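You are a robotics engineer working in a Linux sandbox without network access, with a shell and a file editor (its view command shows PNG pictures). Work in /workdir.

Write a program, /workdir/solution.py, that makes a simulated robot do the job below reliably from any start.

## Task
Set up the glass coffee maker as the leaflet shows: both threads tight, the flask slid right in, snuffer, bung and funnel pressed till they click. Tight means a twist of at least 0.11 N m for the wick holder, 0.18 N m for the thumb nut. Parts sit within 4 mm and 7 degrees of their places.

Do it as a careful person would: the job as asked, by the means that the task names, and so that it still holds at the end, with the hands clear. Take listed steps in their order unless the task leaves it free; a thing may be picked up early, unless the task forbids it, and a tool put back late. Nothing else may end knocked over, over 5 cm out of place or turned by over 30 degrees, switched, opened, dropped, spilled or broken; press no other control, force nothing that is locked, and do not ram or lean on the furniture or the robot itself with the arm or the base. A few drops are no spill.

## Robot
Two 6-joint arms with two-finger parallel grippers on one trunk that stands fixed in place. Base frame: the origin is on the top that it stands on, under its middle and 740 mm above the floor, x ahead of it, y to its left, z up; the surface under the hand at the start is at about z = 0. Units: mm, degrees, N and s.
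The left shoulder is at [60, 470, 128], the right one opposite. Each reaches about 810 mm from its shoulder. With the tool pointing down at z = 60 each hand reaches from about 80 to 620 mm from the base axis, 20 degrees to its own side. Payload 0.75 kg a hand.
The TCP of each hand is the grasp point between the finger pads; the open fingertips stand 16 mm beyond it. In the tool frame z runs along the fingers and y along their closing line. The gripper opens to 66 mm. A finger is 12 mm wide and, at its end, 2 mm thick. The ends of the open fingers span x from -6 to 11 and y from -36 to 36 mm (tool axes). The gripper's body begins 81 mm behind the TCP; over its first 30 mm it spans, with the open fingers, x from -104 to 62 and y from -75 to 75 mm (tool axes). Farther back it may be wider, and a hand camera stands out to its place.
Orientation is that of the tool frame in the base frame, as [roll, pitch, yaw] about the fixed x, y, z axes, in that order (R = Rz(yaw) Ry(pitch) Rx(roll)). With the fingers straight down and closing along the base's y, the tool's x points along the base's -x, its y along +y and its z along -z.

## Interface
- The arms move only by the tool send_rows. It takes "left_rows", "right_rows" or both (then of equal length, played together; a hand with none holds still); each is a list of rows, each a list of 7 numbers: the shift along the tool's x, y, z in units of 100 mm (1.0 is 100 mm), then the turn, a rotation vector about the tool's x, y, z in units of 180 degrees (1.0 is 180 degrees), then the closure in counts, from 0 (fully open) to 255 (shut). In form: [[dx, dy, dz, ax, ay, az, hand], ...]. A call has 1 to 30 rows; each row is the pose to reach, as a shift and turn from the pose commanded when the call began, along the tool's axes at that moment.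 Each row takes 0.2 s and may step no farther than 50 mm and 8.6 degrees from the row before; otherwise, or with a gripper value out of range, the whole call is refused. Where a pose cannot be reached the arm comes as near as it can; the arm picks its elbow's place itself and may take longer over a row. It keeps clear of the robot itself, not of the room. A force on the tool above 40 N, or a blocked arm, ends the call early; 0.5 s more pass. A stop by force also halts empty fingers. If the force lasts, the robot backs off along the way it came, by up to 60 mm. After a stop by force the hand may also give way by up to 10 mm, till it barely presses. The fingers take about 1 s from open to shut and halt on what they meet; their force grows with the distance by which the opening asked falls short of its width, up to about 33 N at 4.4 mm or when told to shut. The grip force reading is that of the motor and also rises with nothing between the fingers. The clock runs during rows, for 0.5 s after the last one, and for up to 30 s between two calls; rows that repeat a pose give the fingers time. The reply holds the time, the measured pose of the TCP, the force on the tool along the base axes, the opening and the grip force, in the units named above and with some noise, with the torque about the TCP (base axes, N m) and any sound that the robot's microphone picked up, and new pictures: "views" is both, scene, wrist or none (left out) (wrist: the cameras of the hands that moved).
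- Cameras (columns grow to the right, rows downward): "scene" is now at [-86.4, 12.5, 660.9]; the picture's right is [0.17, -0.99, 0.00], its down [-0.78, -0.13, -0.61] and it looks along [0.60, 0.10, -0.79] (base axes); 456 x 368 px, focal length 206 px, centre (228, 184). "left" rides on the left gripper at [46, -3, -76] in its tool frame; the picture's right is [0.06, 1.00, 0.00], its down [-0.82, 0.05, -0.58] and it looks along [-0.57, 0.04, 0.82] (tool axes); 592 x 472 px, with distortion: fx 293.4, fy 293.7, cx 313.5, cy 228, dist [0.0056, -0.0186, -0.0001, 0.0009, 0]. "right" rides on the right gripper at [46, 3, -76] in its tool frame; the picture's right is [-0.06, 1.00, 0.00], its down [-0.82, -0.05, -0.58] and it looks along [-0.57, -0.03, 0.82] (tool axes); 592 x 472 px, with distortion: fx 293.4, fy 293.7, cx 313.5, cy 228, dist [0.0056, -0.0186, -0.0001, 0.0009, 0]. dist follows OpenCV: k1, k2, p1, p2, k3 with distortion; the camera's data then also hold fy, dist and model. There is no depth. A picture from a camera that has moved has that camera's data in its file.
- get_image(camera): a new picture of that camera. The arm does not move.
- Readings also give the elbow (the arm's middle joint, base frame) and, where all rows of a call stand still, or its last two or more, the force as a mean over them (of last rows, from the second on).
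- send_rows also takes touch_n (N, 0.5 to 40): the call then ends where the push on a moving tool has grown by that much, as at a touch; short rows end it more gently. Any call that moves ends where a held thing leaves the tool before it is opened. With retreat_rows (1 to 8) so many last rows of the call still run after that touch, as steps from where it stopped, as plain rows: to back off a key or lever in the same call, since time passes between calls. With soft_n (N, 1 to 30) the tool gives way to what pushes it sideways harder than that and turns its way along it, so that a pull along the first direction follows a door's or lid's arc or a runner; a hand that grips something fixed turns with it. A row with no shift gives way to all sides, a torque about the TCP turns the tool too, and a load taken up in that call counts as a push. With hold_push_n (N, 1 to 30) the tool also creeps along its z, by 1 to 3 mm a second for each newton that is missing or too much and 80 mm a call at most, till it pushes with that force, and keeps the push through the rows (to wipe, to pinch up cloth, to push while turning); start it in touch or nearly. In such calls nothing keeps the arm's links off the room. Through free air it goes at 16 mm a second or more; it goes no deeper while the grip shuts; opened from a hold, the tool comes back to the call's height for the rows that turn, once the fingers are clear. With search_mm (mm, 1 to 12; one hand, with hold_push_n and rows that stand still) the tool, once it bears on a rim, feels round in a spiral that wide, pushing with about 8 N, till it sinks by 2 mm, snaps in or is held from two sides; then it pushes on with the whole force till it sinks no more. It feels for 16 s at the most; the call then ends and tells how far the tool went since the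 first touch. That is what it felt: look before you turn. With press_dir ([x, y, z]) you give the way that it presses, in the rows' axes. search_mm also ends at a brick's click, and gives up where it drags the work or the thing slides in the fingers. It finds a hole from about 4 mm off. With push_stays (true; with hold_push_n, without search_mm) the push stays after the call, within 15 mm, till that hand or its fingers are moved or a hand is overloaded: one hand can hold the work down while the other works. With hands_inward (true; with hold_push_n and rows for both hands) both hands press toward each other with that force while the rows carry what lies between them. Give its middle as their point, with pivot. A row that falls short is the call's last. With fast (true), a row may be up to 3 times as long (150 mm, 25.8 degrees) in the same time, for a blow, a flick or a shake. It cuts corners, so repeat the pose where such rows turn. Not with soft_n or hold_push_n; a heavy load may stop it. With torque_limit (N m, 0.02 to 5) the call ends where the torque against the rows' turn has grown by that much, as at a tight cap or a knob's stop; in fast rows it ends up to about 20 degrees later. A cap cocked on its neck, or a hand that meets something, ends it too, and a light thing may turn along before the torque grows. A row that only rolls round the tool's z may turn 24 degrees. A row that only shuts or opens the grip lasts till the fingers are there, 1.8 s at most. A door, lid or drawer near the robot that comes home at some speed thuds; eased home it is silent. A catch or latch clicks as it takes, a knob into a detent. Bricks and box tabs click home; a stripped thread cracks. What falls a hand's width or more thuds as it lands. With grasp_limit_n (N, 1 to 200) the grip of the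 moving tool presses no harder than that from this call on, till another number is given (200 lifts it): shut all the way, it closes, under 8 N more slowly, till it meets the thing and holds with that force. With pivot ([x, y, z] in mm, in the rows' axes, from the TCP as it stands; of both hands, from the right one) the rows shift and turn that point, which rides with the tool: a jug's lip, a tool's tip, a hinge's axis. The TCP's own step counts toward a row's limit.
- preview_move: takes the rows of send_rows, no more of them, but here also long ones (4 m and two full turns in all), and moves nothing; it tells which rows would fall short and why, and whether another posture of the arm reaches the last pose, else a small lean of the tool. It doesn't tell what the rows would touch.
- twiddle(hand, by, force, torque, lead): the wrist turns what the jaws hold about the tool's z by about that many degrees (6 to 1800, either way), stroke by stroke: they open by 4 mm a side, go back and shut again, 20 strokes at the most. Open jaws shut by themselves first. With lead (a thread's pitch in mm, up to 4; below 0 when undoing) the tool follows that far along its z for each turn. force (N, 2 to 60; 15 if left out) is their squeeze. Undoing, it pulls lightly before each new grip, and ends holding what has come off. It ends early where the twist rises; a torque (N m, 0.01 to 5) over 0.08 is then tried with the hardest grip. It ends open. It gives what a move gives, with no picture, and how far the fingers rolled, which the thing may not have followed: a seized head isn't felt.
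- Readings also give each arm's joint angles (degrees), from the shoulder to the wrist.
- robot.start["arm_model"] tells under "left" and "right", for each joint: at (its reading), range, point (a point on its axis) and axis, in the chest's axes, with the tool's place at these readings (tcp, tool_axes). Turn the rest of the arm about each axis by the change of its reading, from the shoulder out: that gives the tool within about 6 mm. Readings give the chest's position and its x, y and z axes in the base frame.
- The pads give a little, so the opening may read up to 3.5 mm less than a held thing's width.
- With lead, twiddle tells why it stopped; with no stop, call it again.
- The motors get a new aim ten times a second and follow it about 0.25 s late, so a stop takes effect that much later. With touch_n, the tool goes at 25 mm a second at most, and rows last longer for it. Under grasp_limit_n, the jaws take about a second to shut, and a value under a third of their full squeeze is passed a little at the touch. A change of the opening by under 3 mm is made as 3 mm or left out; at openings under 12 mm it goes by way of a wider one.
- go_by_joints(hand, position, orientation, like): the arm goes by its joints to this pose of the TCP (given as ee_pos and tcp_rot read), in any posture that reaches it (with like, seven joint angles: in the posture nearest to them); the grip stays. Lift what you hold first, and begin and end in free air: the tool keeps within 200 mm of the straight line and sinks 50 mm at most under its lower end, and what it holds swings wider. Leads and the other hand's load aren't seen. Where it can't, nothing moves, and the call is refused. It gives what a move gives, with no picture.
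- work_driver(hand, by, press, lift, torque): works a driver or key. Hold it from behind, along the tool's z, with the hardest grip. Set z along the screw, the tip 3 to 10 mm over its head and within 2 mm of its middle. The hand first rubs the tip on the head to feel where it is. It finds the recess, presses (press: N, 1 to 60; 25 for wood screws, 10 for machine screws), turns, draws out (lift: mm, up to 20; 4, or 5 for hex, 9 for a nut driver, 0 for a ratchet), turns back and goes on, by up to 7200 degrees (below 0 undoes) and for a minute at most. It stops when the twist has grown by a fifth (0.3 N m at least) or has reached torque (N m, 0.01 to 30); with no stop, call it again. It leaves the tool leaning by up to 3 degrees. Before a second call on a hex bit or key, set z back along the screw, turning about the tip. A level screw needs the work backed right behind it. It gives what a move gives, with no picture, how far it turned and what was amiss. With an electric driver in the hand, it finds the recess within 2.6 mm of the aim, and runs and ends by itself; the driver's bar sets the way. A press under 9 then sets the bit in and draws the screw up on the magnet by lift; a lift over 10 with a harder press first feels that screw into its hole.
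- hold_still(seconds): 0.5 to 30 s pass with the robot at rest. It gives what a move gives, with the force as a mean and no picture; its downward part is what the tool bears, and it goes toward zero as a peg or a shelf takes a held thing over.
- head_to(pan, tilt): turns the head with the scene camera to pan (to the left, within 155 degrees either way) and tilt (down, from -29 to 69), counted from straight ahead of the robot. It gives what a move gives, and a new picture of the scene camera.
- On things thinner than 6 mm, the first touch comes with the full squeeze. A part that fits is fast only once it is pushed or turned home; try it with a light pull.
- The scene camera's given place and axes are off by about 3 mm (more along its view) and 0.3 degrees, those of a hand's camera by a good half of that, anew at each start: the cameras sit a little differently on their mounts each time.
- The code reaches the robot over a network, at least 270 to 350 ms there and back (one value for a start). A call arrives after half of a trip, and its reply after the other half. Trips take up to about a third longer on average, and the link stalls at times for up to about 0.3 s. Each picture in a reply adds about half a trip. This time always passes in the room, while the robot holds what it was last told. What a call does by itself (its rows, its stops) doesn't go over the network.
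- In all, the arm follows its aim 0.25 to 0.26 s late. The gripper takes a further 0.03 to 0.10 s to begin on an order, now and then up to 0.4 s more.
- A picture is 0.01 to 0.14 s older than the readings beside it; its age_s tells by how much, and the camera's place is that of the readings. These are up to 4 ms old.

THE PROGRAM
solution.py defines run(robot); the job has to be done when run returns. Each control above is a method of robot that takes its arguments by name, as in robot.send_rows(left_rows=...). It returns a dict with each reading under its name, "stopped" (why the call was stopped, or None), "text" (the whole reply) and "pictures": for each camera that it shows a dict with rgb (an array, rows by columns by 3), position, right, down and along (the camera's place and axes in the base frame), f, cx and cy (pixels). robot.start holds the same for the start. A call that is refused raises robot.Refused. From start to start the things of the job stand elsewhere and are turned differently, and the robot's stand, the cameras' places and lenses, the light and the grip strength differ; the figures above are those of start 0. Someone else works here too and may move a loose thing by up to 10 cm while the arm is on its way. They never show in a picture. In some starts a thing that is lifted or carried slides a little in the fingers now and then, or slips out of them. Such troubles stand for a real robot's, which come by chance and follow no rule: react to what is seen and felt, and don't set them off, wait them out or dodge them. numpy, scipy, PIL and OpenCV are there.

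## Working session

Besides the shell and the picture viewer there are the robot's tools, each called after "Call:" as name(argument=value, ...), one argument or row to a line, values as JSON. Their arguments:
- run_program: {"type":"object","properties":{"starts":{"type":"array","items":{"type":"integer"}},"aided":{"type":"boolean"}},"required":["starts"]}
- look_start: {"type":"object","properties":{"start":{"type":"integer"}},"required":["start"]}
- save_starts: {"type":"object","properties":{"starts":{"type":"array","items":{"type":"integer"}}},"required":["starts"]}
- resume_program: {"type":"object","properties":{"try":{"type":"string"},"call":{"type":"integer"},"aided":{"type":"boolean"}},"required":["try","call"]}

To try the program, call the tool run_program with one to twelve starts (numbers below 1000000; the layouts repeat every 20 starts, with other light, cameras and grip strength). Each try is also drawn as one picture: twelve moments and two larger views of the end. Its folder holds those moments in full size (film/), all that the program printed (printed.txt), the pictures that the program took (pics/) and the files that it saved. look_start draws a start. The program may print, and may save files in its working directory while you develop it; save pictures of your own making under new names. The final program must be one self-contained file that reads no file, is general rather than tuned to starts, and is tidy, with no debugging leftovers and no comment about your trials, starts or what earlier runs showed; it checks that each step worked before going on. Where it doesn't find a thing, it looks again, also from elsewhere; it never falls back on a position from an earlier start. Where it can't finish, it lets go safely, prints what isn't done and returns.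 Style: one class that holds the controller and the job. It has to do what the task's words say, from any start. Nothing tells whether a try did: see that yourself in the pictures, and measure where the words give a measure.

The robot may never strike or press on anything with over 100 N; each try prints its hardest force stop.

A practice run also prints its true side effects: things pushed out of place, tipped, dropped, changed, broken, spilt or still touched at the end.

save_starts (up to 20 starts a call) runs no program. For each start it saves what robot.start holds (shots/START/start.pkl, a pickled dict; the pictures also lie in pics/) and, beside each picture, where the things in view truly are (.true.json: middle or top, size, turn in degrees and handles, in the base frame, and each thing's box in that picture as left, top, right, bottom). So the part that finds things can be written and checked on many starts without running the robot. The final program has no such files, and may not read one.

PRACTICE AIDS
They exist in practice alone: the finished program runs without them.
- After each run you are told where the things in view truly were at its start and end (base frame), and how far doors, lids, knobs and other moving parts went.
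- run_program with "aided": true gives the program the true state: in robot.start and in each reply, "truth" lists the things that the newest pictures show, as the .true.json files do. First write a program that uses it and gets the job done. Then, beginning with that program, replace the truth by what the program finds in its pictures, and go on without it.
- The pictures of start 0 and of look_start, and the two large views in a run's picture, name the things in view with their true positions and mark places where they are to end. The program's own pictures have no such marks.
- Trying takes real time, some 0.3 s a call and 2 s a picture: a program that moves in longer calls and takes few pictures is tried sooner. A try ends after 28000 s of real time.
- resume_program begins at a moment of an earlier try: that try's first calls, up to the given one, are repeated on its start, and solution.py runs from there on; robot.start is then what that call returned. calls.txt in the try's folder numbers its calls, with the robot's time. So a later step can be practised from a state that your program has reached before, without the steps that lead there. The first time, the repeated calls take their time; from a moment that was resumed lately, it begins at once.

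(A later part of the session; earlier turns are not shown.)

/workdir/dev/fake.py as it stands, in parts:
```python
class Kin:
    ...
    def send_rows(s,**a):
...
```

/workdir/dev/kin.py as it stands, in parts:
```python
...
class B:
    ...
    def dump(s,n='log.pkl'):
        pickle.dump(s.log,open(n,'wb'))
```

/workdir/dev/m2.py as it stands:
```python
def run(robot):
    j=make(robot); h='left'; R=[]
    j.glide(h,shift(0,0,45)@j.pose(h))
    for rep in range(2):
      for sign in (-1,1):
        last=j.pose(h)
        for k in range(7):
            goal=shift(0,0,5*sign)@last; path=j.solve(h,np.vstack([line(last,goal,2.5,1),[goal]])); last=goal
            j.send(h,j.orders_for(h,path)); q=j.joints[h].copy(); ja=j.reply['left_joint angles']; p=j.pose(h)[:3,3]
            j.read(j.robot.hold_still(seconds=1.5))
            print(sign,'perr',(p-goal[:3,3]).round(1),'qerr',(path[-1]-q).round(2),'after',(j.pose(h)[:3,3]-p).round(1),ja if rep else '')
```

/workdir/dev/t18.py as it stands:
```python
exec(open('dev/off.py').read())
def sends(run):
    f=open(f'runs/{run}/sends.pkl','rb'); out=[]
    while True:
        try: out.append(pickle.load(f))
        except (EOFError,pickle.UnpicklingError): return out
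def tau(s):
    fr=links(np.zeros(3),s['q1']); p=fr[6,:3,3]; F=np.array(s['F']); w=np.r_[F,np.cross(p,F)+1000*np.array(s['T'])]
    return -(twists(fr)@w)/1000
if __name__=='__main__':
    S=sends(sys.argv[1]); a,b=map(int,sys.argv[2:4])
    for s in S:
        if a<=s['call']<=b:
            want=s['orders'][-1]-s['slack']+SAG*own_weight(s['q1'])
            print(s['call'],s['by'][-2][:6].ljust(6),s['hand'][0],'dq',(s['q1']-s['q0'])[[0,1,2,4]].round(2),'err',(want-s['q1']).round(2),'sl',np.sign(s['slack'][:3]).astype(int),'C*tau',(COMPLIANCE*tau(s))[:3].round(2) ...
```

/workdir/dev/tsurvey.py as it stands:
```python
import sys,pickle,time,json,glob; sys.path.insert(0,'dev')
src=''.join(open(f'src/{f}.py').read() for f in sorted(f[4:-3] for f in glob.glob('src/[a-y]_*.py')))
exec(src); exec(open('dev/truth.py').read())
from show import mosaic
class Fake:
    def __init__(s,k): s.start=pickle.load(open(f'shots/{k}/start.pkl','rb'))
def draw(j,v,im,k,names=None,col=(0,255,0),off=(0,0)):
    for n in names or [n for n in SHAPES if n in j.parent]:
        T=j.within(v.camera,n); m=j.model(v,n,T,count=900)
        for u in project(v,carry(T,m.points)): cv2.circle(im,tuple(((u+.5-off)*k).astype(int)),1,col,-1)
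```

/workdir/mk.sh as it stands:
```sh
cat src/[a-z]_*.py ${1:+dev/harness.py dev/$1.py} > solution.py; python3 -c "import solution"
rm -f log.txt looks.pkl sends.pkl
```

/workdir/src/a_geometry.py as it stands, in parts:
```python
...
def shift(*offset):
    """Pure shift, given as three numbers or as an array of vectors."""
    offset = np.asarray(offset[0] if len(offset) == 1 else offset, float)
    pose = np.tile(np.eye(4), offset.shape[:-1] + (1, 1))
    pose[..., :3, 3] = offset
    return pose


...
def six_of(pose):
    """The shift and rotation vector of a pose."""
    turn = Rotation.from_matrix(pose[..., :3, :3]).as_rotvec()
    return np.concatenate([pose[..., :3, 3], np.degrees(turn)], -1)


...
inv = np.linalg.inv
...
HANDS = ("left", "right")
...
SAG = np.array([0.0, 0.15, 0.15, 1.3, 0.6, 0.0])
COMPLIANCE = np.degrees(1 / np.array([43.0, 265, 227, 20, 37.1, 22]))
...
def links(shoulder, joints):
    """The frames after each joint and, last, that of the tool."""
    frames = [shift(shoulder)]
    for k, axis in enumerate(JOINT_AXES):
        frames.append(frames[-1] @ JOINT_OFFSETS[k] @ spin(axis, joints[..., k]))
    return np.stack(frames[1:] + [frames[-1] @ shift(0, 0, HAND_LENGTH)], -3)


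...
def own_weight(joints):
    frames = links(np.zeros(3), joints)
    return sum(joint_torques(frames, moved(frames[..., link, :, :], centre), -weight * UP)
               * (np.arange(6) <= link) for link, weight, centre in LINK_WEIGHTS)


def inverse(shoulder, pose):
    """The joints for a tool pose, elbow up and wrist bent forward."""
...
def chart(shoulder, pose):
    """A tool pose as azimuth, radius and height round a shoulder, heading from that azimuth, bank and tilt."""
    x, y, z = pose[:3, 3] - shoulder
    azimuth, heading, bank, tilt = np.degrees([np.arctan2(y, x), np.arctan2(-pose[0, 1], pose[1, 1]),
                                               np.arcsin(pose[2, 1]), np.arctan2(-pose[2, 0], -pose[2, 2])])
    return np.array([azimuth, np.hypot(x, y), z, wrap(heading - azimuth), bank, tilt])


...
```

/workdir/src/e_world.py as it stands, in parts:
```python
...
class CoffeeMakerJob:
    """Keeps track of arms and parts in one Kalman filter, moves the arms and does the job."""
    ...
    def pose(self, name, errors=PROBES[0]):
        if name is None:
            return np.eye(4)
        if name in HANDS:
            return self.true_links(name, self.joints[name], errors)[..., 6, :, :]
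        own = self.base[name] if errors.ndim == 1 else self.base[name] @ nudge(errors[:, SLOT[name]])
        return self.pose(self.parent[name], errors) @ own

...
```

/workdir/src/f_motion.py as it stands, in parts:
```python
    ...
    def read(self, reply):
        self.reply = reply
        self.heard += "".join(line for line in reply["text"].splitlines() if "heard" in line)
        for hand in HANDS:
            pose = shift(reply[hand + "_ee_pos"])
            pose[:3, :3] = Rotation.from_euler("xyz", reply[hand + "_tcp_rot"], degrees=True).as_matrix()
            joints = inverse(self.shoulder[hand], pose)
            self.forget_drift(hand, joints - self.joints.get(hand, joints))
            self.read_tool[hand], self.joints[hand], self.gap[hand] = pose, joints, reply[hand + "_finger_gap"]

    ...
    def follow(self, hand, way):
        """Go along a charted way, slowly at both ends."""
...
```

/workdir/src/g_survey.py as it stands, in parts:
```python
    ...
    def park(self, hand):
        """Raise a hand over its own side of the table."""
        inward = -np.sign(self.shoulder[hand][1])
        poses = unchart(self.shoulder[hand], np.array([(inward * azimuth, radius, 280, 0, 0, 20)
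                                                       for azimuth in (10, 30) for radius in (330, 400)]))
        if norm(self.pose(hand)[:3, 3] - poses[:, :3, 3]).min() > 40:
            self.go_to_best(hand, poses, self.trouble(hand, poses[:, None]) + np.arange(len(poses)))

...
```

```bash
cd /workdir && cat dev/off.py && cat > dev/t19.py <<'E'
exec(open('dev/t18.py').read().split("if __name__")[0])
def chain(run):
    S=sends(run); P={}; out=[]
    for s in S:
        h=s['hand']; z=np.zeros(3)
        if h not in P: P[h]=links(z,s['o0'])[6]
        fix=P[h]@inv(links(z,s['o0'])[6]); C=inverse(z,fix@links(z,np.vstack([s['o0'],s['orders']]))[:,6])
        P[h]=links(z,C[-1])[6]
        if s['stopped']: P[h]=links(z,s['q1']-SAG*own_weight(s['q1']))[6]
        s['C']=C+SAG*own_weight(C); out.append(s)
    return out
if __name__=='__main__':
    a,b=map(int,sys.argv[2:4])
    for s in chain(sys.argv[1]):
        if a<=s['call']<=b:
            C=s['C']; k=-2 if len(C)>2 else -1
            print(s['call'],s['by'][-2][:6].ljust(6),s['hand'][0],'dq',(s['q1']-s['q0'])[[0,1,2,4]].round(2),'peak-q',(C[k]-s['q1'])[[0,1,2,4]].round(2),'end-q',(C[-1]-s['q1'])[[0,1,2,4]].round(2),'C*tau',(COMPLIANCE*tau(s))[[0,1,2,4]].round(2),np.sign(s['slack'][:3]).astype(int),s['stopped'] or '')
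E
python3 dev/t19.py 045_start13 1 80
```

```text
exec(open('dev/tsurvey.py').read())
import copy
def looks(run):
    f=open(f'runs/{run}/looks.pkl','rb'); out=[]
    while True:
        try: out.append(pickle.load(f))
        except (EOFError,pickle.UnpicklingError): return out
def restore(l,j=None):
    if j is None: j=CoffeeMakerJob(Fake(1)); j.__dict__.update(copy.deepcopy(l['state']))
    else:
        for h in HANDS: j.forget_drift(h,l['state']['joints'][h]-j.joints[h])
        for k in ('joints','gap'): setattr(j,k,copy.deepcopy(l['state'][k]))
    p={**l['picture'],'rgb':cv2.imdecode(l['picture']['rgb'],1)}
    return j,j.view(l['camera'],p),np.ascontiguousarray(p['rgb'][...,::-1])
2 follow l dq [ 50.51 -32.25  22.57 -11.65] peak-q [ 0.51 -0.59  0.25  0.25] end-q [ 0.19 -0.03 -0.13  0.31] C*tau [-0.09  0.09  0.14  0.25] [ 1 -1  1] 
3 follow r dq [-39.77 -15.26  -2.02  -3.36] peak-q [-0.33 -0.58 -0.61  0.03] end-q [-0.01 -0.02 -0.22  0.09] C*tau [ 0.37 -0.1  -0.2  -0.53] [-1 -1 -1] 
7 follow l dq [-26.99  11.33  26.69 -10.42] peak-q [-0.25 -0.48  0.36 -0.33] end-q [ 0.07  0.07 -0.01 -0.27] C*tau [-0.22 -0.02 -0.01  0.05] [-1 -1  1] 
9 follow l dq [ 27.57 -10.81 -27.82  12.37] peak-q [ 0.68 -0.7   0.45  0.14] end-q [ 0.36 -0.14  0.07  0.19] C*tau [-0.4   0.09  0.25  0.81] [ 1 -1  1] 
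10 follow r dq [ 37.36  25.34   7.97 -14.94] peak-q [-0.31  0.35  0.34 -0.05] end-q [ 0.01 -0.21 -0.04  0.01] C*tau [ 0.12 -0.06  0.03  0.4 ] [-1  1  1] 
12 follow r dq [ 15.45 -12.53  39.11 -36.81] peak-q [-0.2  -0.68  0.34 -0.04] end-q [ 0.12 -0.12 -0.04  0.02] C*tau [-0.06 -0.02  0.01  0.2 ] [-1 -1  1] 
14 glide  r dq [ 1.09  5.61  1.89 -8.82] peak-q [ 0.25  0.54  0.23 -0.03] end-q [-0.07 -0.02 -0.14  0.03] C*tau [ 0.13  0.04 -0.   -0.17] [1 1 1] 
16 glide  r dq [ 0.01  2.07  0.91 -2.83] peak-q [-0.08  0.57  0.09 -0.02] end-q [-0.08  0.02 -0.28  0.04] C*tau [-0.2  -0.11 -0.32 -0.86] [0 1 1] 
17 settle r dq [-0.11  1.03  0.1  -0.92] peak-q [0.33 0.26 0.08 0.02] end-q [ 0.01 -0.29 -0.29  0.09] C*tau [-0.03 -0.13 -0.06  0.12] [1 1 1] 
18 settle r dq [ 0.29 -0.6  -0.36  0.37] peak-q [ 0.12  0.56  0.43 -0.31] end-q [-0.19  0.    0.06 -0.25] C*tau [ 0.26 -0.14 -0.25 -0.55] [1 1 1] 
19 settle r dq [-0.56  0.4   0.49 -0.21] peak-q [ 0.48  0.46  0.29 -0.44] end-q [ 0.16 -0.1  -0.08 -0.37] C*tau [ 0.63 -0.08 -0.2  -0.58] [1 1 1] 
20 settle r dq [ 0.77 -0.14 -0.32 -0.19] peak-q [ 0.07  0.5   0.46 -0.37] end-q [-0.25 -0.06  0.1  -0.31] C*tau [-0.3  -0.04 -0.04 -0.04] [1 1 1] 
21 settle r dq [-0.63 -0.05  0.39  0.01] peak-q [ 0.29  0.59  0.25 -0.32] end-q [-0.03  0.03 -0.11 -0.25] C*tau [-0.33  0.   -0.05 -0.13] [1 1 1] 
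22 shut_o r dq [ 0.11  0.01  0.   -0.28] peak-q [-0.14  0.02 -0.11  0.03] end-q [-0.14  0.02 -0.11  0.03] C*tau [ 0.12  0.02 -0.01 -0.02] [0 0 0] 
23 glide  r dq [-0.03 -4.43 -2.88  7.04] peak-q [ 0.01 -0.65 -0.49  0.21] end-q [ 0.01 -0.09 -0.12  0.15] C*tau [0.5  0.01 0.15 0.4 ] [ 0 -1 -1] 
25 follow r dq [ 15.95  34.82 -56.59  36.36] peak-q [ 0.18  0.72 -0.15 -0.46] end-q [-0.14  0.16  0.23 -0.52] C*tau [-0.36 -0.29 -0.52 -1.88] [ 1  1 -1] 
27 follow l dq [-32.38  37.46  34.61 -22.52] peak-q [-0.42  0.71 -0.51 -0.27] end-q [-0.1   0.15 -0.13 -0.33] C*tau [ 0.17  0.01 -0.13 -0.42] [-1  1 -1] 
29 glide  r dq [-0.52  1.65  0.5  -2.1 ] peak-q [-0.34  0.56  0.77 -0.29] end-q [-0.02 -0.01  0.42 -0.24] C*tau [-0.5  -0.16 -0.12 -0.09] [-1  1  1] 
30 settle r dq [ 0.1  -0.03  1.15 -0.36] peak-q [-0.31  0.57  0.31 -0.34] end-q [ 0.01  0.02 -0.06 -0.27] C*tau [ 0.09 -0.07 -0.27 -1.28] [-1  1  1] 
31 settle r dq [ 0.13  0.03 -0.37  0.03] peak-q [-0.42  0.57  0.21 -0.4 ] end-q [-0.09  0.01 -0.15 -0.34] C*tau [-0.09 -0.24 -0.46 -1.68] [-1  1  1] 
32 settle r dq [-0.34 -0.13 -0.06 -0.13] peak-q [-0.18  0.69  0.16 -0.33] end-q [ 0.14  0.13 -0.19 -0.27] C*tau [-0.04 -0.29 -0.53 -1.9 ] [-1  1  1] 
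33 settle r dq [ 0.47  0.    0.12 -0.25] peak-q [-0.41  0.81 -0.   -0.  ] end-q [-0.09  0.25 -0.35  0.05] C*tau [-0.86 -0.09 -0.06 -0.05] [-1  1  1] 
34 settle r dq [-0.42  0.48 -0.5   0.51] peak-q [-0.21  0.44  0.35 -0.2 ] end-q [ 0.11 -0.11 -0.02 -0.13] C*tau [-0.1  -0.15 -0.1   0.06] [-1  1  1] 
37 glide  r dq [ 0.42 -0.06 -0.21 -0.01] peak-q [ 0.2  -1.02 -0.49  0.53] end-q [-0.13 -0.46 -0.13  0.47] C*tau [-0.59 -0.09  0.3   1.98] [ 1 -1 -1] 
38 settle r dq [-0.28 -0.59  0.46  0.5 ] peak-q [ 0.25  0.61 -0.05  0.01] end-q [-0.06  0.07 -0.45  0.09] C*tau [-0.02 -0.21 -0.3  -0.9 ] [1 1 1] 
39 settle r dq [ 0.09  0.46 -0.56 -0.22] peak-q [ 0.23  0.68  0.16 -0.14] end-q [-0.09  0.13 -0.21 -0.07] C*tau [-0.34 -0.16 -0.27 -1.01] [1 1 1] 
40 settle r dq [-0.13  0.36 -0.13  0.08] peak-q [ 0.33  0.4   0.53 -0.38] end-q [ 0.02 -0.16  0.16 -0.32] C*tau [ 0.04 -0.32 -0.5  -1.68] [1 1 1] 
41 settle r dq [ 0.19 -0.32  0.77 -0.44] peak-q [ 0.26  0.43  0.13 -0.18] end-q [-0.06 -0.13 -0.23 -0.12] C*tau [-0.47 -0.27 -0.43 -1.45] [1 1 1] 
42 settle r dq [ 0.    0.02 -1.04  0.65] peak-q [ 0.17  0.44  0.77 -0.64] end-q [-0.14 -0.12  0.41 -0.58] C*tau [-0.39 -0.26 -0.44 -1.5 ] [1 1 1] 
45 glide  r dq [-0.2  -0.02  0.05 -0.12] peak-q [-0.37 -0.82  0.9  -0.11] end-q [-0.05 -0.26  0.51 -0.17] C*tau [0.07 0.13 0.35 1.48] [-1 -1  1] 
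46 settle r dq [ 0.1  -0.12  1.14 -0.09] peak-q [-0.39  0.49  0.23 -0.33] end-q [-0.06 -0.06 -0.15 -0.26] C*tau [ 0.82 -0.28 -0.41 -1.29] [-1  1  1] 
47 settle r dq [-0.    0.16 -0.67 -0.03] peak-q [-0.39  0.53  0.22 -0.38] end-q [-0.07 -0.03 -0.13 -0.32] C*tau [ 0.51 -0.2  -0.37 -1.35] [-1  1  1] 
50 instal r dq [ 0.02 -0.09  0.73 -1.18] peak-q [-0.1   0.94 -0.05  0.04] end-q [-0.1   0.94 -0.05  0.04] C*tau [0.65 0.1  0.1  0.19] [0 1 1] 
51 instal r dq [ 0.01  0.27  0.06 -0.24] peak-q [-0.1   0.95  0.25 -0.35] end-q [-0.1   0.95  0.25 -0.35] C*tau [-0.26  0.61  0.3  -0.49] [0 1 1] 
54 glide  r dq [-0.01  0.03 -0.75  0.9 ] peak-q [-0.05 -0.86 -0.49  0.28] end-q [-0.06 -0.3  -0.14  0.22] C*tau [-0.33  0.18  0.37  1.5 ] [ 0 -1 -1] 
55 follow l dq [ 32.35 -22.82 -52.25  25.6 ] peak-q [ 0.53  0.45 -0.42  0.05] end-q [ 0.2  -0.11 -0.05 -0.  ] C*tau [ 0.36 -0.03  0.08  0.58] [ 1  1 -1] 
56 follow r dq [-0.13 -1.   -2.64  4.26] peak-q [-0.35 -0.94 -0.46 -0.02] end-q [-0.04 -0.39 -0.07 -0.09] C*tau [ 0.14 -0.21 -0.12  0.1 ] [-1 -1 -1] 
59 follow l dq [-39.5   42.69  13.36   1.2 ] peak-q [-0.2   0.87 -0.68  0.07] end-q [ 0.12  0.31 -0.3   0.01] C*tau [-0.23  0.01 -0.04 -0.29] [-1  1 -1] 
61 glide  r dq [ 0.04  0.54  2.19 -3.81] peak-q [0.28 0.47 0.39 0.17] end-q [-0.04 -0.08  0.02  0.23] C*tau [0.16 0.01 0.26 1.37] [1 1 1] 
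62 settle r dq [-0.06  0.81  0.09  0.07] peak-q [ 0.35  0.17  0.8  -0.16] end-q [ 0.03 -0.37  0.41 -0.08] C*tau [ 0.55 -0.06  0.08  0.68] [1 1 1] 
65 glide  r dq [ 0.14 -0.29  0.18  0.52] peak-q [ 0.36 -1.09 -0.21 -0.12] end-q [ 0.04 -0.54  0.17 -0.19] C*tau [ 0.17 -0.19 -0.04  0.48] [ 1 -1 -1] 
66 settle r dq [ 0.01 -0.35  0.35 -0.8 ] peak-q [ 0.36  0.42  0.32 -0.16] end-q [ 0.04 -0.14 -0.04 -0.09] C*tau [ 0.46 -0.09 -0.07 -0.1 ] [1 1 1] 
67 settle r dq [0.12 0.16 0.02 0.25] peak-q [ 0.24  0.66  0.09 -0.3 ] end-q [-0.08  0.11 -0.28 -0.24] C*tau [-0.09 -0.25 -0.44 -1.54] [1 1 1] 
68 settle r dq [-0.06  0.23 -0.21 -0.18] peak-q [ 0.18  0.68  0.05 -0.26] end-q [-0.13  0.12 -0.31 -0.21] C*tau [-0.33 -0.31 -0.55 -1.97] [1 1 1] 
71 instal r dq [-0.05  0.37 -0.14 -0.64] peak-q [-0.09  0.59  0.61 -0.33] end-q [-0.09  0.59  0.61 -0.33] C*tau [0.51 0.14 0.1  0.01] [0 1 1] 
72 instal r dq [ 0.03  0.06  0.15 -0.22] peak-q [-0.12  0.8   0.83 -0.75] end-q [-0.12  0.8   0.83 -0.75] C*tau [-0.29  0.58  0.19 -0.95] [0 1 1] 
75 glide  r dq [-0.02 -0.03 -0.24  0.98] peak-q [-0.11 -0.9   0.32 -0.27] end-q [-0.11 -0.34 -0.07 -0.33] C*tau [-0.45 -0.21 -0.31 -1.01] [ 0 -1  1] 
77 follow l dq [ 39.22 -58.03   5.84  -4.37] peak-q [ 0.7   0.36 -0.7   0.23] end-q [ 0.38 -0.2  -0.31  0.17] C*tau [-0.1  -0.08 -0.21 -0.72] [ 1  1 -1] 
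78 follow r dq [ 0.2   0.14 -4.96  6.03] peak-q [ 0.28  0.16 -0.32 -0.2 ] end-q [-0.04 -0.4   0.07 -0.27] C*tau [-0.39 -0.1  -0.09 -0.18] [ 1  1 -1] 
80 follow l dq [-32.39  37.3   32.84 -22.  ] peak-q [-0.35  0.55 -0.46 -0.15] end-q [-0.03 -0.   -0.08 -0.21] C*tau [ 0.68 -0.03 -0.15 -0.43] [-1  1 -1] 
```

```bash
cd /workdir && cat > dev/m3.py <<'E'

def run(robot):
    j=CoffeeMakerJob(robot); j.leaflet=np.array([(0,0,1,-5000.)]); rng=np.random.default_rng(1); out=[]
    for h in HANDS: j.park(h)
    h='right'; sh=j.shoulder[h]
    def rec(r,rows):
        out.append(dict(h=h,rows=rows,clock=r['clock'],pos=r[h+'_ee_pos'],rot=r[h+'_tcp_rot'],q=r[h+'_joint angles'],F=r[h+'_force'],T=r[h+'_torque'],text=r['text'][:200]))
    for h,ch in (('right',(0,520,160,40,0,10)),('left',(0,330,200,-30,0,40))):
        sh=j.shoulder[h]
        j.follow(h,np.array([chart(sh,j.pose(h)),ch])); rec(robot.hold_still(seconds=25),None)
        c0=j.order[h].copy(); c=c0.copy()
        def send(orders):
            nonlocal c
            P=links(sh,np.vstack([c,orders]))[:,6]; st=six_of(inv(P[0])@P[1:])/np.repeat([100,180],3)
            rec(robot.send_rows(**{h+'_rows':[[*s,0] for s in st.tolist()]}),np.array(orders)); c=np.array(orders[-1])
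        out[-1]['c0']=c0
        for d in (.15,.3,.6,1.2):
            for s in (1,-1):
                send([c0+s*d*np.array([1,1,-1,1,1,1])])
                for t in (.5,.5,.5,2,6,15): rec(robot.hold_still(seconds=t),None)
        for k in range(70):
            n=rng.integers(1,6); a=rng.choice([.3,.6,1]); g=c0+rng.normal(size=6)*a
            send(np.linspace(c,g,n+1)[1:] if k%2 else np.array([c0+rng.normal(size=6)*a for _ in range(n)]))
            if k%3==0: rec(robot.hold_still(seconds=.5),None)
    pickle.dump(dict(out=out,sh=j.shoulder),open('id.pkl','wb'))
E
sh mk.sh m3
```

```text
(no output)
```

Call:
run_program(
  starts=[13,3,8],
)

```text
start 13: the program ran to its end; ended at 858 s after 306 calls; force stops 0; side effects: none; picture: runs/046_start13/film.png
truly, at the start (base frame, mm): coffee maker stand middle [145.0, 32.0, 104.0], turned 71.0 degrees; spirit burner middle [251.0, -133.0, 18.0], turned 102.0 degrees; flask bracket middle [239.0, -300.0, 10.0], turned 64.0 degrees; coffee flask middle [186.0, 222.0, 63.0], turned 79.0 degrees; filter rod middle [39.0, 309.0, 75.0], turned 78.0 degrees; funnel lid middle [305.0, 333.0, 17.0], turned 93.0 degrees; wick holder middle [361.0, -90.0, 14.0], turned 128.0 degrees; snuffer cap middle [346.0, -184.0, 9.0], turned 110.0 degrees; thumb nut middle [186.0, -432.0, 12.0], turned 98.0 degrees; rubber bung middle [281.0, 133.0, 12.0], turned 72.0 degrees; glass funnel middle [22.0, 231.0, 127.0], turned 78.0 degrees; funnel holder middle [24.0, 261.0, 65.0], turned 78.0 degrees
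truly, at the end (base frame, mm): coffee maker stand middle [145.0, 32.0, 104.0], turned 71.0 degrees; spirit burner middle [251.0, -133.0, 18.0], turned 102.0 degrees; flask bracket middle [239.0, -300.0, 10.0], turned 64.0 degrees; coffee flask middle [186.0, 222.0, 63.0], turned 79.0 degrees; filter rod middle [39.0, 309.0, 75.0], turned 78.0 degrees; funnel lid middle [305.0, 333.0, 17.0], turned 93.0 degrees; wick holder middle [361.0, -90.0, 14.0], turned 128.0 degrees; snuffer cap middle [346.0, -184.0, 9.0], turned 110.0 degrees; thumb nut middle [186.0, -432.0, 12.0], turned 98.0 degrees; rubber bung middle [281.0, 133.0, 12.0], turned 72.0 degrees; glass funnel middle [22.0, 231.0, 127.0], turned 78.0 degrees

start 3: the program ran to its end; ended at 840 s after 306 calls; force stops 0; side effects: none; picture: runs/046_start3/film.png
truly, at the start (base frame, mm): coffee maker stand middle [216.0, -45.0, 104.0], turned 115.0 degrees; spirit burner middle [346.0, -193.0, 18.0], turned 116.0 degrees; flask bracket middle [227.0, -281.0, 10.0], turned 87.0 degrees; coffee flask middle [287.0, 195.0, 63.0], turned 103.0 degrees; filter rod middle [69.0, 225.0, 75.0], turned 109.0 degrees; funnel lid middle [219.0, 372.0, 17.0], turned 122.0 degrees; wick holder middle [356.0, -92.0, 14.0], turned 65.0 degrees; snuffer cap middle [292.0, -339.0, 9.0], turned 91.0 degrees; thumb nut middle [304.0, -394.0, 12.0], turned 92.0 degrees; rubber bung middle [348.0, 106.0, 12.0], turned 98.0 degrees; glass funnel middle [96.0, 150.0, 127.0], turned 109.0 degrees
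truly, at the end (base frame, mm): coffee maker stand middle [216.0, -45.0, 104.0], turned 115.0 degrees; spirit burner middle [346.0, -193.0, 18.0], turned 116.0 degrees; flask bracket middle [227.0, -281.0, 10.0], turned 87.0 degrees; coffee flask middle [287.0, 195.0, 63.0], turned 103.0 degrees; filter rod middle [69.0, 225.0, 75.0], turned 109.0 degrees; funnel lid middle [219.0, 372.0, 17.0], turned 122.0 degrees; wick holder middle [356.0, -92.0, 14.0], turned 65.0 degrees; thumb nut middle [304.0, -394.0, 12.0], turned 92.0 degrees; rubber bung middle [348.0, 106.0, 12.0], turned 98.0 degrees; glass funnel middle [96.0, 150.0, 127.0], turned 109.0 degrees

start 8: the program ran to its end; ended at 836 s after 306 calls; force stops 0; side effects: none; picture: runs/046_start8/film.png
truly, at the start (base frame, mm): coffee maker stand middle [161.0, -62.0, 104.0], turned 97.0 degrees; spirit burner middle [297.0, -263.0, 18.0], turned 88.0 degrees; flask bracket middle [83.0, -257.0, 10.0], turned 119.0 degrees; coffee flask middle [177.0, 122.0, 63.0], turned 79.0 degrees; filter rod middle [63.0, 293.0, 75.0], turned 90.0 degrees; funnel lid middle [268.0, 313.0, 17.0], turned 114.0 degrees; wick holder middle [230.0, -251.0, 14.0], turned 93.0 degrees; snuffer cap middle [186.0, -210.0, 9.0], turned 109.0 degrees; thumb nut middle [329.0, -404.0, 12.0], turned 73.0 degrees; rubber bung middle [290.0, 71.0, 12.0], turned 97.0 degrees; glass funnel middle [63.0, 213.0, 127.0], turned 90.0 degrees
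truly, at the end (base frame, mm): coffee maker stand middle [161.0, -62.0, 104.0], turned 97.0 degrees; spirit burner middle [297.0, -263.0, 18.0], turned 88.0 degrees; flask bracket middle [83.0, -257.0, 10.0], turned 119.0 degrees; coffee flask middle [177.0, 122.0, 63.0], turned 79.0 degrees; filter rod middle [63.0, 293.0, 75.0], turned 90.0 degrees; funnel lid middle [268.0, 313.0, 17.0], turned 114.0 degrees; wick holder middle [230.0, -251.0, 14.0], turned 93.0 degrees; thumb nut middle [329.0, -404.0, 12.0], turned 73.0 degrees; rubber bung middle [290.0, 71.0, 12.0], turned 97.0 degrees; glass funnel middle [63.0, 213.0, 127.0], turned 90.0 degrees
```

```bash
cd /workdir && cat > dev/t20.py <<'E'
import sys,pickle; sys.path.insert(0,'.')
exec(open('src/a_geometry.py').read())
np.set_printoptions(precision=2,suppress=True,linewidth=200)
def load(run):
    d=pickle.load(open(f'runs/{run}/id.pkl','rb'))
    for o in d['out']:
        P=shift(o['pos']); P[:3,:3]=Rotation.from_euler('xyz',o['rot'],degrees=True).as_matrix(); o['j']=inverse(d['sh'][o['h']],P)
    return d['out']
if __name__=='__main__':
    out=load(sys.argv[1]); h=sys.argv[2]; O=[o for o in out if o['h']==h]; c0=O[0]['c0']; q0=O[0]['j']; c=c0; print(c0,q0,O[0]['q'])
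    for o in O[:57]:
        if o['rows'] is not None: c=o['rows'][-1]; t0=o['clock']-.7; print('order',(c-c0))
        else:
            if 'c0' in o: continue
        print(f"  t{o['clock']-t0:5.1f}",o['j']-q0,np.array(o['q'])-O[0]['q'],np.array(o['F']))
E
python3 dev/t20.py 046_start13 right
```

```text
[ -2.5   38.35  18.17   7.63 114.94 -38.9 ] [ -2.53  39.94  17.3    7.64 115.44 -38.83] [-2.5, 39.8, 0.0, 17.7, 7.6, 115.2, -38.9]
order [ 0.15  0.15 -0.15  0.15  0.15  0.15]
  t  0.7 [ 0.01  0.22  0.31 -0.04  0.75 -0.06] [ 0.   0.4  0.   0.  -0.1  1.   0. ] [-12.1   0.6  -6.9]
  t  2.1 [ 0.05  0.23  0.68 -0.1   0.86  0.02] [ 0.   0.6  0.   0.  -0.1  1.3  0. ] [-15.3   0.1  -8.8]
  t  3.5 [ 0.06  0.11  0.95 -0.1   0.72 -0.09] [ 0.   0.6  0.   0.  -0.1  1.3  0. ] [-13.8   0.9  -8.6]
  t  5.0 [ 0.04  0.39  0.47  0.    0.99 -0.04] [ 0.   0.6  0.   0.  -0.1  1.3  0. ] [-14.4   0.4  -9. ]
  t  8.0 [ 0.06  0.41  0.54 -0.08  0.97 -0.07] [0.  0.6 0.  0.  0.  1.3 0. ] [-14.1   0.7  -8.7]
  t 15.0 [ 0.11  2.26 -2.91  0.14  1.6   0.35] [ 0.1  3.1  0.  -4.7  0.1  2.5  0.5] [ 1.8 -0.2 -1. ]
  t 31.0 [ 0.2   3.62 -6.07  0.17  3.2   0.48] [ 0.2  2.8  0.  -4.5  0.1  2.5  0.4] [ 1.2 -0.1 -0.5]
order [-0.15 -0.15  0.15 -0.15 -0.15 -0.15]
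  t  0.7 [ 0.22  0.75 -1.11 -0.05  0.17 -0.16] [ 0.2  1.9  0.  -3.5  0.   1.5  0. ] [ 0.4 -0.3 -1.2]
  t  2.2 [ 0.18  1.35 -3.42  0.05  1.74  0.05] [ 0.2  1.3  0.  -3.5  0.   1.8  0. ] [-3.1 -0.9 -0.8]
  t  3.6 [ 0.16  1.36 -3.45  0.05  1.75  0.04] [ 0.2  1.3  0.  -3.5  0.   1.8  0. ] [-1.7  0.5 -0.5]
  t  5.0 [ 0.15  1.77 -4.27  0.08  2.16  0.09] [ 0.2  1.4  0.  -3.6  0.   1.8  0. ] [-1.8  0.5 -0.6]
  t  7.9 [ 0.13  2.67 -6.07  0.15  3.06  0.21] [ 0.1  1.4  0.  -3.6  0.   1.8  0. ] [-1.7  1.  -0.8]
  t 14.8 [ 0.08  1.68 -4.03  0.15  1.94  0.04] [ 0.1  1.5  0.  -3.7  0.1  1.9  0. ] [-1.2  1.   0.2]
  t 30.7 [ 0.04  0.94 -2.35  0.01  1.09 -0.08] [ 0.   1.6  0.  -3.8  0.1  1.9  0. ] [-0.7 -0.2  0.5]
order [ 0.3  0.3 -0.3  0.3  0.3  0.3]
  t  0.7 [ 0.25 -0.06  2.11 -0.21 -1.07  0.02] [ 0.2  0.5  0.   1.  -0.1 -0.4  0.1] [ 5.9 -1.   2.5]
  t  2.2 [ 0.28  0.11  1.76 -0.2  -0.9   0.08] [ 0.3  0.4  0.   1.1 -0.2 -0.5  0.1] [ 6.7 -0.1  1.6]
  t  3.7 [ 0.29  0.13  1.68 -0.2  -0.84  0.1 ] [ 0.3  0.4  0.   1.1 -0.2 -0.5  0.1] [6.8 0.  1.9]
  t  5.1 [ 0.3   0.19  1.5  -0.18 -0.72  0.03] [ 0.3  0.3  0.   1.2 -0.2 -0.5  0.1] [ 5.8 -1.2  0.4]
  t  8.0 [ 0.31 -0.25  2.32 -0.14 -1.17  0.01] [ 0.3  0.3  0.   1.2 -0.2 -0.6  0.1] [ 6.2 -0.7  1.5]
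  t 14.9 [ 0.37 -0.23  2.05 -0.22 -0.98  0.07] [ 0.4  0.1  0.   1.3 -0.2 -0.6  0.1] [ 5.1 -0.1  1.1]
  t 30.8 [ 0.45 -0.21  1.63 -0.21 -0.73  0.09] [ 0.4 -0.1  0.   1.4 -0.2 -0.6  0.1] [3.5 0.2 1. ]
order [-0.3 -0.3  0.3 -0.3 -0.3 -0.3]
  t  0.7 [ 0.26 -0.02  0.64 -0.57 -0.61 -0.45] [ 0.2  0.1  0.   0.3 -0.5 -0.4 -0.4] [ 4.1 -0.4  2.3]
  t  2.1 [ 0.15 -0.42  1.52 -0.59 -1.09 -0.53] [ 0.1  0.1  0.   0.4 -0.6 -0.5 -0.4] [ 3.6 -0.8  1.6]
  t  3.6 [ 0.14 -0.46  1.57 -0.59 -1.11 -0.54] [ 0.1  0.1  0.   0.5 -0.6 -0.5 -0.4] [ 4.2 -0.4  0.7]
  t  5.0 [ 0.11 -0.45  1.55 -0.59 -1.09 -0.56] [ 0.1  0.1  0.   0.5 -0.6 -0.5 -0.4] [3.7 0.  1.1]
  t  7.9 [ 0.09 -0.49  1.6  -0.59 -1.1  -0.58] [ 0.1  0.   0.   0.5 -0.6 -0.5 -0.5] [4.  0.1 0.7]
  t 14.7 [ 0.07 -0.22  0.99 -0.58 -0.77 -0.46] [ 0.1 -0.1  0.   0.6 -0.6 -0.5 -0.5] [ 1.7 -0.2  1.2]
  t 30.6 [ 0.02 -0.88  1.51 -0.66 -0.96 -0.63] [ 0.  -0.3  0.   0.2 -0.6 -0.2 -0.5] [ 0.6 -0.2 -0.7]
order [ 0.6  0.6 -0.6  0.6  0.6  0.6]
  t  0.7 [ 0.44  0.08  1.87  0.23 -0.78  0.01] [ 0.4  0.2  0.   1.4  0.2 -0.5  0. ] [2.7 0.2 0.6]
  t  2.2 [ 0.46 -0.2   2.32  0.24 -0.8   0.01] [ 0.4  0.2  0.   1.4  0.2 -0.3  0. ] [0.3 0.1 0.2]
  t  3.6 [ 0.47 -0.12  2.09  0.25 -0.66  0.04] [ 0.5  0.2  0.   1.4  0.2 -0.3  0. ] [ 0.8 -0.8 -0.8]
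  t  5.0 [ 0.51 -0.25  2.29  0.15 -0.8   0.03] [ 0.5  0.2  0.   1.4  0.2 -0.3  0.1] [-0.8  0.2 -1.9]
  t  7.9 [ 0.53  0.03  1.66  0.25 -0.52  0.03] [ 0.5  0.2  0.   1.3  0.2 -0.3  0.1] [0.6 0.5 0.2]
  t 14.9 [ 0.57 -0.33  2.21  0.22 -0.85  0.04] [ 0.5  0.1  0.   1.3  0.3 -0.3  0.1] [ 1.  -0.7 -0.9]
  t 30.7 [ 0.66 -0.4   2.04  0.22 -0.76  0.06] [ 0.6  0.   0.   1.2  0.3 -0.3  0.1] [1.2 0.  0.2]
order [-0.6 -0.6  0.6 -0.6 -0.6 -0.6]
  t  0.7 [-0.24 -0.16  0.41 -0.67  0.3  -0.25] [-0.3 -0.2  0.   0.4 -0.7  0.3 -0.3] [-12.    1.2  -6.8]
  t  2.2 [-0.27 -0.21  0.83 -0.64  0.36 -0.31] [-0.3  0.   0.   0.4 -0.7  0.6 -0.3] [-14.7   0.7  -8. ]
  t  3.6 [-0.27 -0.24  0.94 -0.64  0.29 -0.32] [-0.3  0.   0.   0.4 -0.7  0.6 -0.3] [-13.5   0.4  -9.5]
  t  5.0 [-0.26 -0.02  0.54 -0.7   0.54 -0.31] [-0.3  0.   0.   0.4 -0.7  0.6 -0.3] [-14.5   1.1  -9.6]
  t  8.0 [-0.3  -0.29  1.11 -0.71  0.24 -0.4 ] [-0.3  0.1  0.   0.4 -0.7  0.6 -0.3] [-13.7   0.4  -9.1]
  t 15.0 [-0.33  0.39 -0.04 -0.68  0.84 -0.26] [-0.3  0.1  0.   0.4 -0.7  0.7 -0.3] [-13.8   1.5  -9. ]
  t 31.0 [-0.38 -0.07  1.16 -0.7   0.26 -0.4 ] [-0.4  0.3  0.   0.4 -0.7  0.7 -0.3] [-13.3   1.   -8.9]
order [ 1.2  1.2 -1.2  1.2  1.2  1.2]
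  t  0.7 [1.19 0.59 0.93 0.82 1.18 0.7 ] [ 1.2  1.2  0.  -0.4  0.9  2.   0.7] [-13.7   0.5  -7.7]
  t  2.2 [ 1.21  1.26 -0.36  0.96  1.87  0.76] [ 1.2  1.4  0.  -0.8  0.9  2.1  0.8] [-12.2   0.1  -6.4]
  t  3.6 [1.21 1.07 0.06 0.95 1.65 0.72] [ 1.2  1.5  0.  -0.8  0.9  2.1  0.8] [-11.6   0.4  -6.9]
  t  5.0 [ 1.21  1.12 -0.03  0.95  1.68  0.73] [ 1.2  1.5  0.  -0.8  0.9  2.1  0.8] [-11.6  -0.1  -5.6]
  t  8.0 [1.26 1.03 0.23 0.86 1.58 0.72] [ 1.2  1.5  0.  -0.8  0.9  2.1  0.8] [-11.7  -0.6  -6.4]
  t 15.1 [1.24 1.2  0.01 0.96 1.69 0.75] [ 1.2  1.6  0.  -0.8  1.   2.2  0.8] [-11.2  -0.5  -6.2]
  t 30.9 [1.27 1.3  0.07 0.96 1.67 0.77] [ 1.2  1.7  0.  -0.8  1.   2.2  0.9] [-10.   -0.6  -6.9]
order [-1.2 -1.2  1.2 -1.2 -1.2 -1.2]
  t  0.7 [-1.1   2.47 -1.55 -0.98  1.78 -0.9 ] [-1.1  2.5  0.  -1.6 -1.   1.8 -0.9] [-7.9 -0.2 -7.1]
  t  2.1 [-1.16  2.25 -3.41 -1.    1.39 -0.96] [-1.2  2.4  0.  -3.7 -1.   1.6 -1. ] [ 2.6  0.3 -0.3]
  t  3.5 [-1.15  1.2  -1.4  -1.07  0.29 -1.09] [-1.2  2.3  0.  -3.7 -1.   1.5 -1. ] [ 2.6  0.8 -1. ]
  t  5.0 [-1.14  1.18 -1.42 -1.07  0.34 -1.07] [-1.2  2.3  0.  -3.7 -1.   1.5 -1. ] [1.5 0.2 0. ]
  t  7.9 [-1.19  2.02 -3.2  -0.93  1.21 -1.05] [-1.2  2.2  0.  -3.7 -1.   1.5 -1. ] [ 2.1  0.3 -1.2]
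  t 14.7 [-1.18  1.67 -2.73 -0.96  0.81 -1.07] [-1.2  2.5  0.  -4.6 -1.   1.8 -0.9] [ 2.7  0.  -0.2]
  t 30.6 [-1.16  0.82 -1.53 -1.08  0.25 -1.14] [-1.2  2.2  0.  -4.3 -1.   1.8 -1. ] [ 1.2 -0.3 -0.5]
```

```bash
cd /workdir && python3 dev/t20.py 046_start13 left | cut -c1-130
```

```text
[ 16.05 -24.38 102.75 -29.64  72.51  47.82] [ 16.12 -23.82 103.29 -29.13  72.89  47.89] [-16.1, -23.8, 0.0, 103.3, 29.1, 72.9, -47
order [ 0.15  0.15 -0.15  0.15  0.15  0.15]
  t  0.7 [-0.02 -0.02  0.02  0.01 -0.   -0.02] [0. 0. 0. 0. 0. 0. 0.] [-0.8 -2.1 -0.8]
  t  2.1 [ 0.01 -0.02  0.01 -0.    0.01  0.  ] [0. 0. 0. 0. 0. 0. 0.] [-1.2 -1.5 -0.9]
  t  3.5 [0. 0. 0. 0. 0. 0.] [0. 0. 0. 0. 0. 0. 0.] [-1.6 -0.3 -0.6]
  t  4.9 [ 0.02  0.01 -0.   -0.01  0.01  0.02] [0. 0. 0. 0. 0. 0. 0.] [-1.7 -0.5 -0.1]
  t  7.9 [ 0.05  0.01 -0.01 -0.02  0.02  0.04] [0. 0. 0. 0. 0. 0. 0.] [-0.9 -0.7 -0.3]
  t 14.8 [ 0.06  0.05 -0.04 -0.03  0.02  0.06] [-0.1  0.   0.   0.   0.   0.1 -0.1] [ 0.4 -0.9 -0.6]
  t 30.7 [ 0.1   0.07 -0.02 -0.01 -0.05  0.03] [-0.2  0.1  0.  -0.1  0.   0.1 -0.1] [-1.3 -0.7  0. ]
order [-0.15 -0.15  0.15 -0.15 -0.15 -0.15]
  t  0.7 [-0.13  0.12 -0.05 -0.02 -0.04 -0.06] [ 0.1  0.1  0.  -0.1  0.   0.   0. ] [ 1.2 -0.5  0.3]
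  t  2.1 [-0.09  0.06 -0.   -0.21  0.01 -0.06] [0.1 0.1 0.  0.  0.2 0.  0. ] [1.1 1.1 0.5]
  t  3.5 [-0.07  0.06  0.02 -0.25  0.03 -0.09] [0.1 0.1 0.  0.  0.2 0.  0. ] [ 0.8 -0.2  1.2]
  t  4.9 [-0.07  0.06  0.04 -0.25  0.02 -0.08] [0.1 0.1 0.  0.  0.2 0.  0. ] [1.4 1.  0.4]
  t  7.8 [-0.07  0.05  0.06 -0.26  0.   -0.07] [0.1 0.1 0.  0.  0.3 0.  0.1] [0.  0.1 1.4]
  t 14.7 [-0.02  0.07  0.09 -0.35  0.06  0.01] [0.1 0.1 0.  0.1 0.3 0.  0.1] [-0.1  0.1 -0.3]
  t 30.6 [-0.09  0.06  0.06 -0.27  0.01 -0.16] [0.  0.1 0.  0.1 0.3 0.  0.1] [ 0.3 -0.3 -1. ]
order [ 0.3  0.3 -0.3  0.3  0.3  0.3]
  t  0.7 [ 0.11  0.08  0.11 -0.16  0.13  0.14] [-0.1  0.1  0.   0.1  0.2  0.2 -0.2] [-1.5 -1.2 -1.8]
  t  2.0 [ 0.16  0.11  0.08 -0.07  0.34  0.23] [-0.1  0.1  0.   0.1  0.   0.3 -0.2] [-1.4 -0.6 -1.9]
  t  3.4 [0.11 0.09 0.05 0.02 0.28 0.15] [-0.1  0.1  0.   0.   0.   0.4 -0.2] [-1.8 -0.6 -1.1]
  t  4.8 [0.14 0.1  0.03 0.01 0.31 0.16] [-0.2  0.1  0.   0.   0.   0.4 -0.2] [-2.4 -1.4 -1.9]
  t  7.7 [ 0.22  0.16 -0.06 -0.06  0.41  0.31] [-0.2  0.1  0.  -0.1  0.   0.4 -0.2] [-1.4 -1.1 -2. ]
  t 14.6 [ 0.21  0.18 -0.15  0.02  0.4   0.25] [-0.2  0.2  0.  -0.2  0.   0.4 -0.2] [-0.2 -0.7  0.5]
  t 30.5 [ 0.24  0.2  -0.2   0.08  0.37  0.23] [-0.3  0.2  0.  -0.2  0.   0.4 -0.3] [-0.8 -1.4  0.8]
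order [-0.3 -0.3  0.3 -0.3 -0.3 -0.3]
  t  0.7 [ 0.26  0.21 -0.06 -0.31  0.03  0.28] [-0.3  0.2  0.  -0.1  0.3  0.  -0.3] [2.7 1.9 2.4]
  t  2.2 [ 0.12  0.23 -0.08 -0.32  0.03  0.18] [-0.2  0.2  0.   0.   0.4  0.  -0.2] [2.2 3.  2.1]
  t  3.6 [ 0.1   0.21 -0.04 -0.31  0.01  0.18] [-0.2  0.2  0.   0.   0.4  0.  -0.2] [2.4 1.4 1.5]
  t  5.0 [ 0.09  0.19 -0.02 -0.31  0.01  0.16] [-0.1  0.2  0.   0.   0.4  0.  -0.2] [2.5 0.8 1.6]
  t  7.9 [ 0.11  0.2  -0.01 -0.39  0.07  0.21] [-0.1  0.2  0.   0.1  0.4  0.  -0.2] [1.5 1.2 1.4]
  t 14.9 [ 0.03  0.12  0.11 -0.36 -0.    0.16] [-0.1  0.1  0.   0.1  0.4  0.  -0.2] [1.9 0.9 0.7]
  t 30.7 [-0.01 -0.03  0.19 -0.41 -0.03  0.12] [ 0.   0.   0.   0.2  0.4 -0.1 -0.1] [ 1.6  1.2 -0.2]
order [ 0.6  0.6 -0.6  0.6  0.6  0.6]
  t  0.7 [0.61 0.33 0.08 0.11 0.66 0.7 ] [-0.6  0.4  0.   0.1 -0.1  0.6 -0.8] [-2.5 -1.8 -2.2]
  t  2.0 [0.63 0.34 0.05 0.11 0.69 0.71] [-0.7  0.4  0.   0.  -0.1  0.7 -0.8] [-1.5 -0.9 -2.3]
  t  3.4 [0.65 0.35 0.01 0.1  0.73 0.71] [-0.7  0.4  0.   0.  -0.1  0.7 -0.8] [-1.3 -1.  -1. ]
  t  4.8 [ 0.65  0.36 -0.04  0.14  0.73  0.76] [-0.7  0.4  0.  -0.1 -0.1  0.7 -0.8] [-1.2 -0.7 -1.1]
  t  7.7 [ 0.8   0.39 -0.08 -0.01  0.75  0.91] [-0.7  0.4  0.  -0.1 -0.1  0.7 -0.8] [-1.3 -1.2 -0.9]
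  t 14.8 [ 0.83  0.4  -0.19  0.06  0.77  0.87] [-0.8  0.4  0.  -0.2 -0.1  0.7 -0.8] [ 0.1 -0.3 -1.3]
  t 30.7 [ 0.91  0.48 -0.32  0.11  0.79  0.89] [-0.9  0.5  0.  -0.3 -0.1  0.8 -0.9] [-0.2 -0.3 -0.4]
order [-0.6 -0.6  0.6 -0.6 -0.6 -0.6]
  t  0.7 [-0.31 -0.15  0.08 -0.38 -0.13 -0.39] [ 0.2 -0.1  0.   0.1  0.5 -0.1  0.3] [1.5 2.5 1.9]
  t  2.1 [-0.25 -0.17  0.16 -0.59 -0.12 -0.32] [ 0.3 -0.2  0.   0.1  0.5 -0.1  0.3] [2.8 1.2 2.4]
  t  3.4 [-0.24 -0.2   0.22 -0.6  -0.15 -0.3 ] [ 0.3 -0.2  0.   0.1  0.5 -0.1  0.3] [3.  1.8 1.6]
  t  4.8 [-0.31 -0.18  0.18 -0.49 -0.09 -0.39] [ 0.3 -0.2  0.   0.2  0.5 -0.1  0.3] [2.7 1.8 1.1]
  t  7.7 [-0.29 -0.24  0.29 -0.5  -0.12 -0.35] [ 0.3 -0.2  0.   0.2  0.5 -0.1  0.4] [1.3 1.8 0.6]
  t 14.6 [-0.28 -0.27  0.35 -0.58 -0.07 -0.31] [ 0.3 -0.3  0.   0.3  0.5 -0.1  0.4] [2.1 1.3 0.6]
  t 30.6 [-0.41 -0.46  0.5  -0.55 -0.22 -0.5 ] [ 0.4 -0.4  0.   0.4  0.6 -0.1  0.4] [ 0.6  1.  -0.6]
order [ 1.2  1.2 -1.2  1.2  1.2  1.2]
  t  0.7 [ 1.34  0.87 -0.46  0.44  1.23  1.25] [-1.4  0.9  0.  -0.5 -0.4  1.2 -1.3] [-2.1 -0.4 -2.1]
  t  2.1 [ 1.34  0.88 -0.53  0.47  1.25  1.29] [-1.4  0.9  0.  -0.6 -0.5  1.3 -1.3] [-2.1 -2.  -2.7]
  t  3.6 [ 1.38  0.92 -0.6   0.46  1.29  1.31] [-1.4  0.9  0.  -0.6 -0.5  1.3 -1.3] [-1.3 -1.4 -3.2]
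  t  5.0 [ 1.41  0.97 -0.68  0.45  1.33  1.33] [-1.4  0.9  0.  -0.7 -0.5  1.3 -1.3] [-1.6 -1.8 -2. ]
  t  7.9 [ 1.38  0.92 -0.71  0.72  1.41  1.28] [-1.4  1.   0.  -0.7 -0.7  1.5 -1.4] [-1.9 -1.5 -2. ]
  t 14.8 [ 1.47  0.98 -0.82  0.64  1.42  1.42] [-1.4  1.   0.  -0.9 -0.7  1.5 -1.4] [-1.9 -1.3 -0.6]
  t 30.7 [ 1.5   1.06 -0.99  0.71  1.42  1.38] [-1.5  1.1  0.  -1.  -0.7  1.4 -1.4] [-0.2 -1.2 -0.7]
order [-1.2 -1.2  1.2 -1.2 -1.2 -1.2]
  t  0.7 [-0.34 -0.73  0.77 -1.35 -0.73 -0.19] [ 0.4 -0.8  0.   0.8  1.3 -0.8  0.2] [2.5 2.  1.6]
  t  2.1 [-0.35 -0.81  0.93 -1.61 -0.83 -0.38] [ 0.4 -0.8  0.   0.9  1.6 -0.8  0.4] [1.7 0.7 1.4]
  t  3.4 [-0.37 -0.84  0.97 -1.61 -0.85 -0.39] [ 0.4 -0.8  0.   0.9  1.6 -0.8  0.4] [2.  1.  2.5]
  t  4.8 [-0.39 -0.86  1.01 -1.6  -0.87 -0.39] [ 0.4 -0.8  0.   0.9  1.6 -0.8  0.4] [0.8 1.  1.9]
  t  7.8 [-0.4  -0.89  1.07 -1.6  -0.91 -0.39] [ 0.4 -0.8  0.   1.   1.6 -0.8  0.4] [2.2 0.  1.6]
  t 14.7 [-0.44 -0.87  1.05 -1.66 -0.86 -0.4 ] [ 0.5 -0.9  0.   1.1  1.6 -0.9  0.4] [0.  0.6 0.8]
  t 30.7 [-0.48 -0.9   1.1  -1.71 -0.82 -0.41] [ 0.5 -1.   0.   1.2  1.6 -0.9  0.5] [-0.2  0.7  0.4]
```

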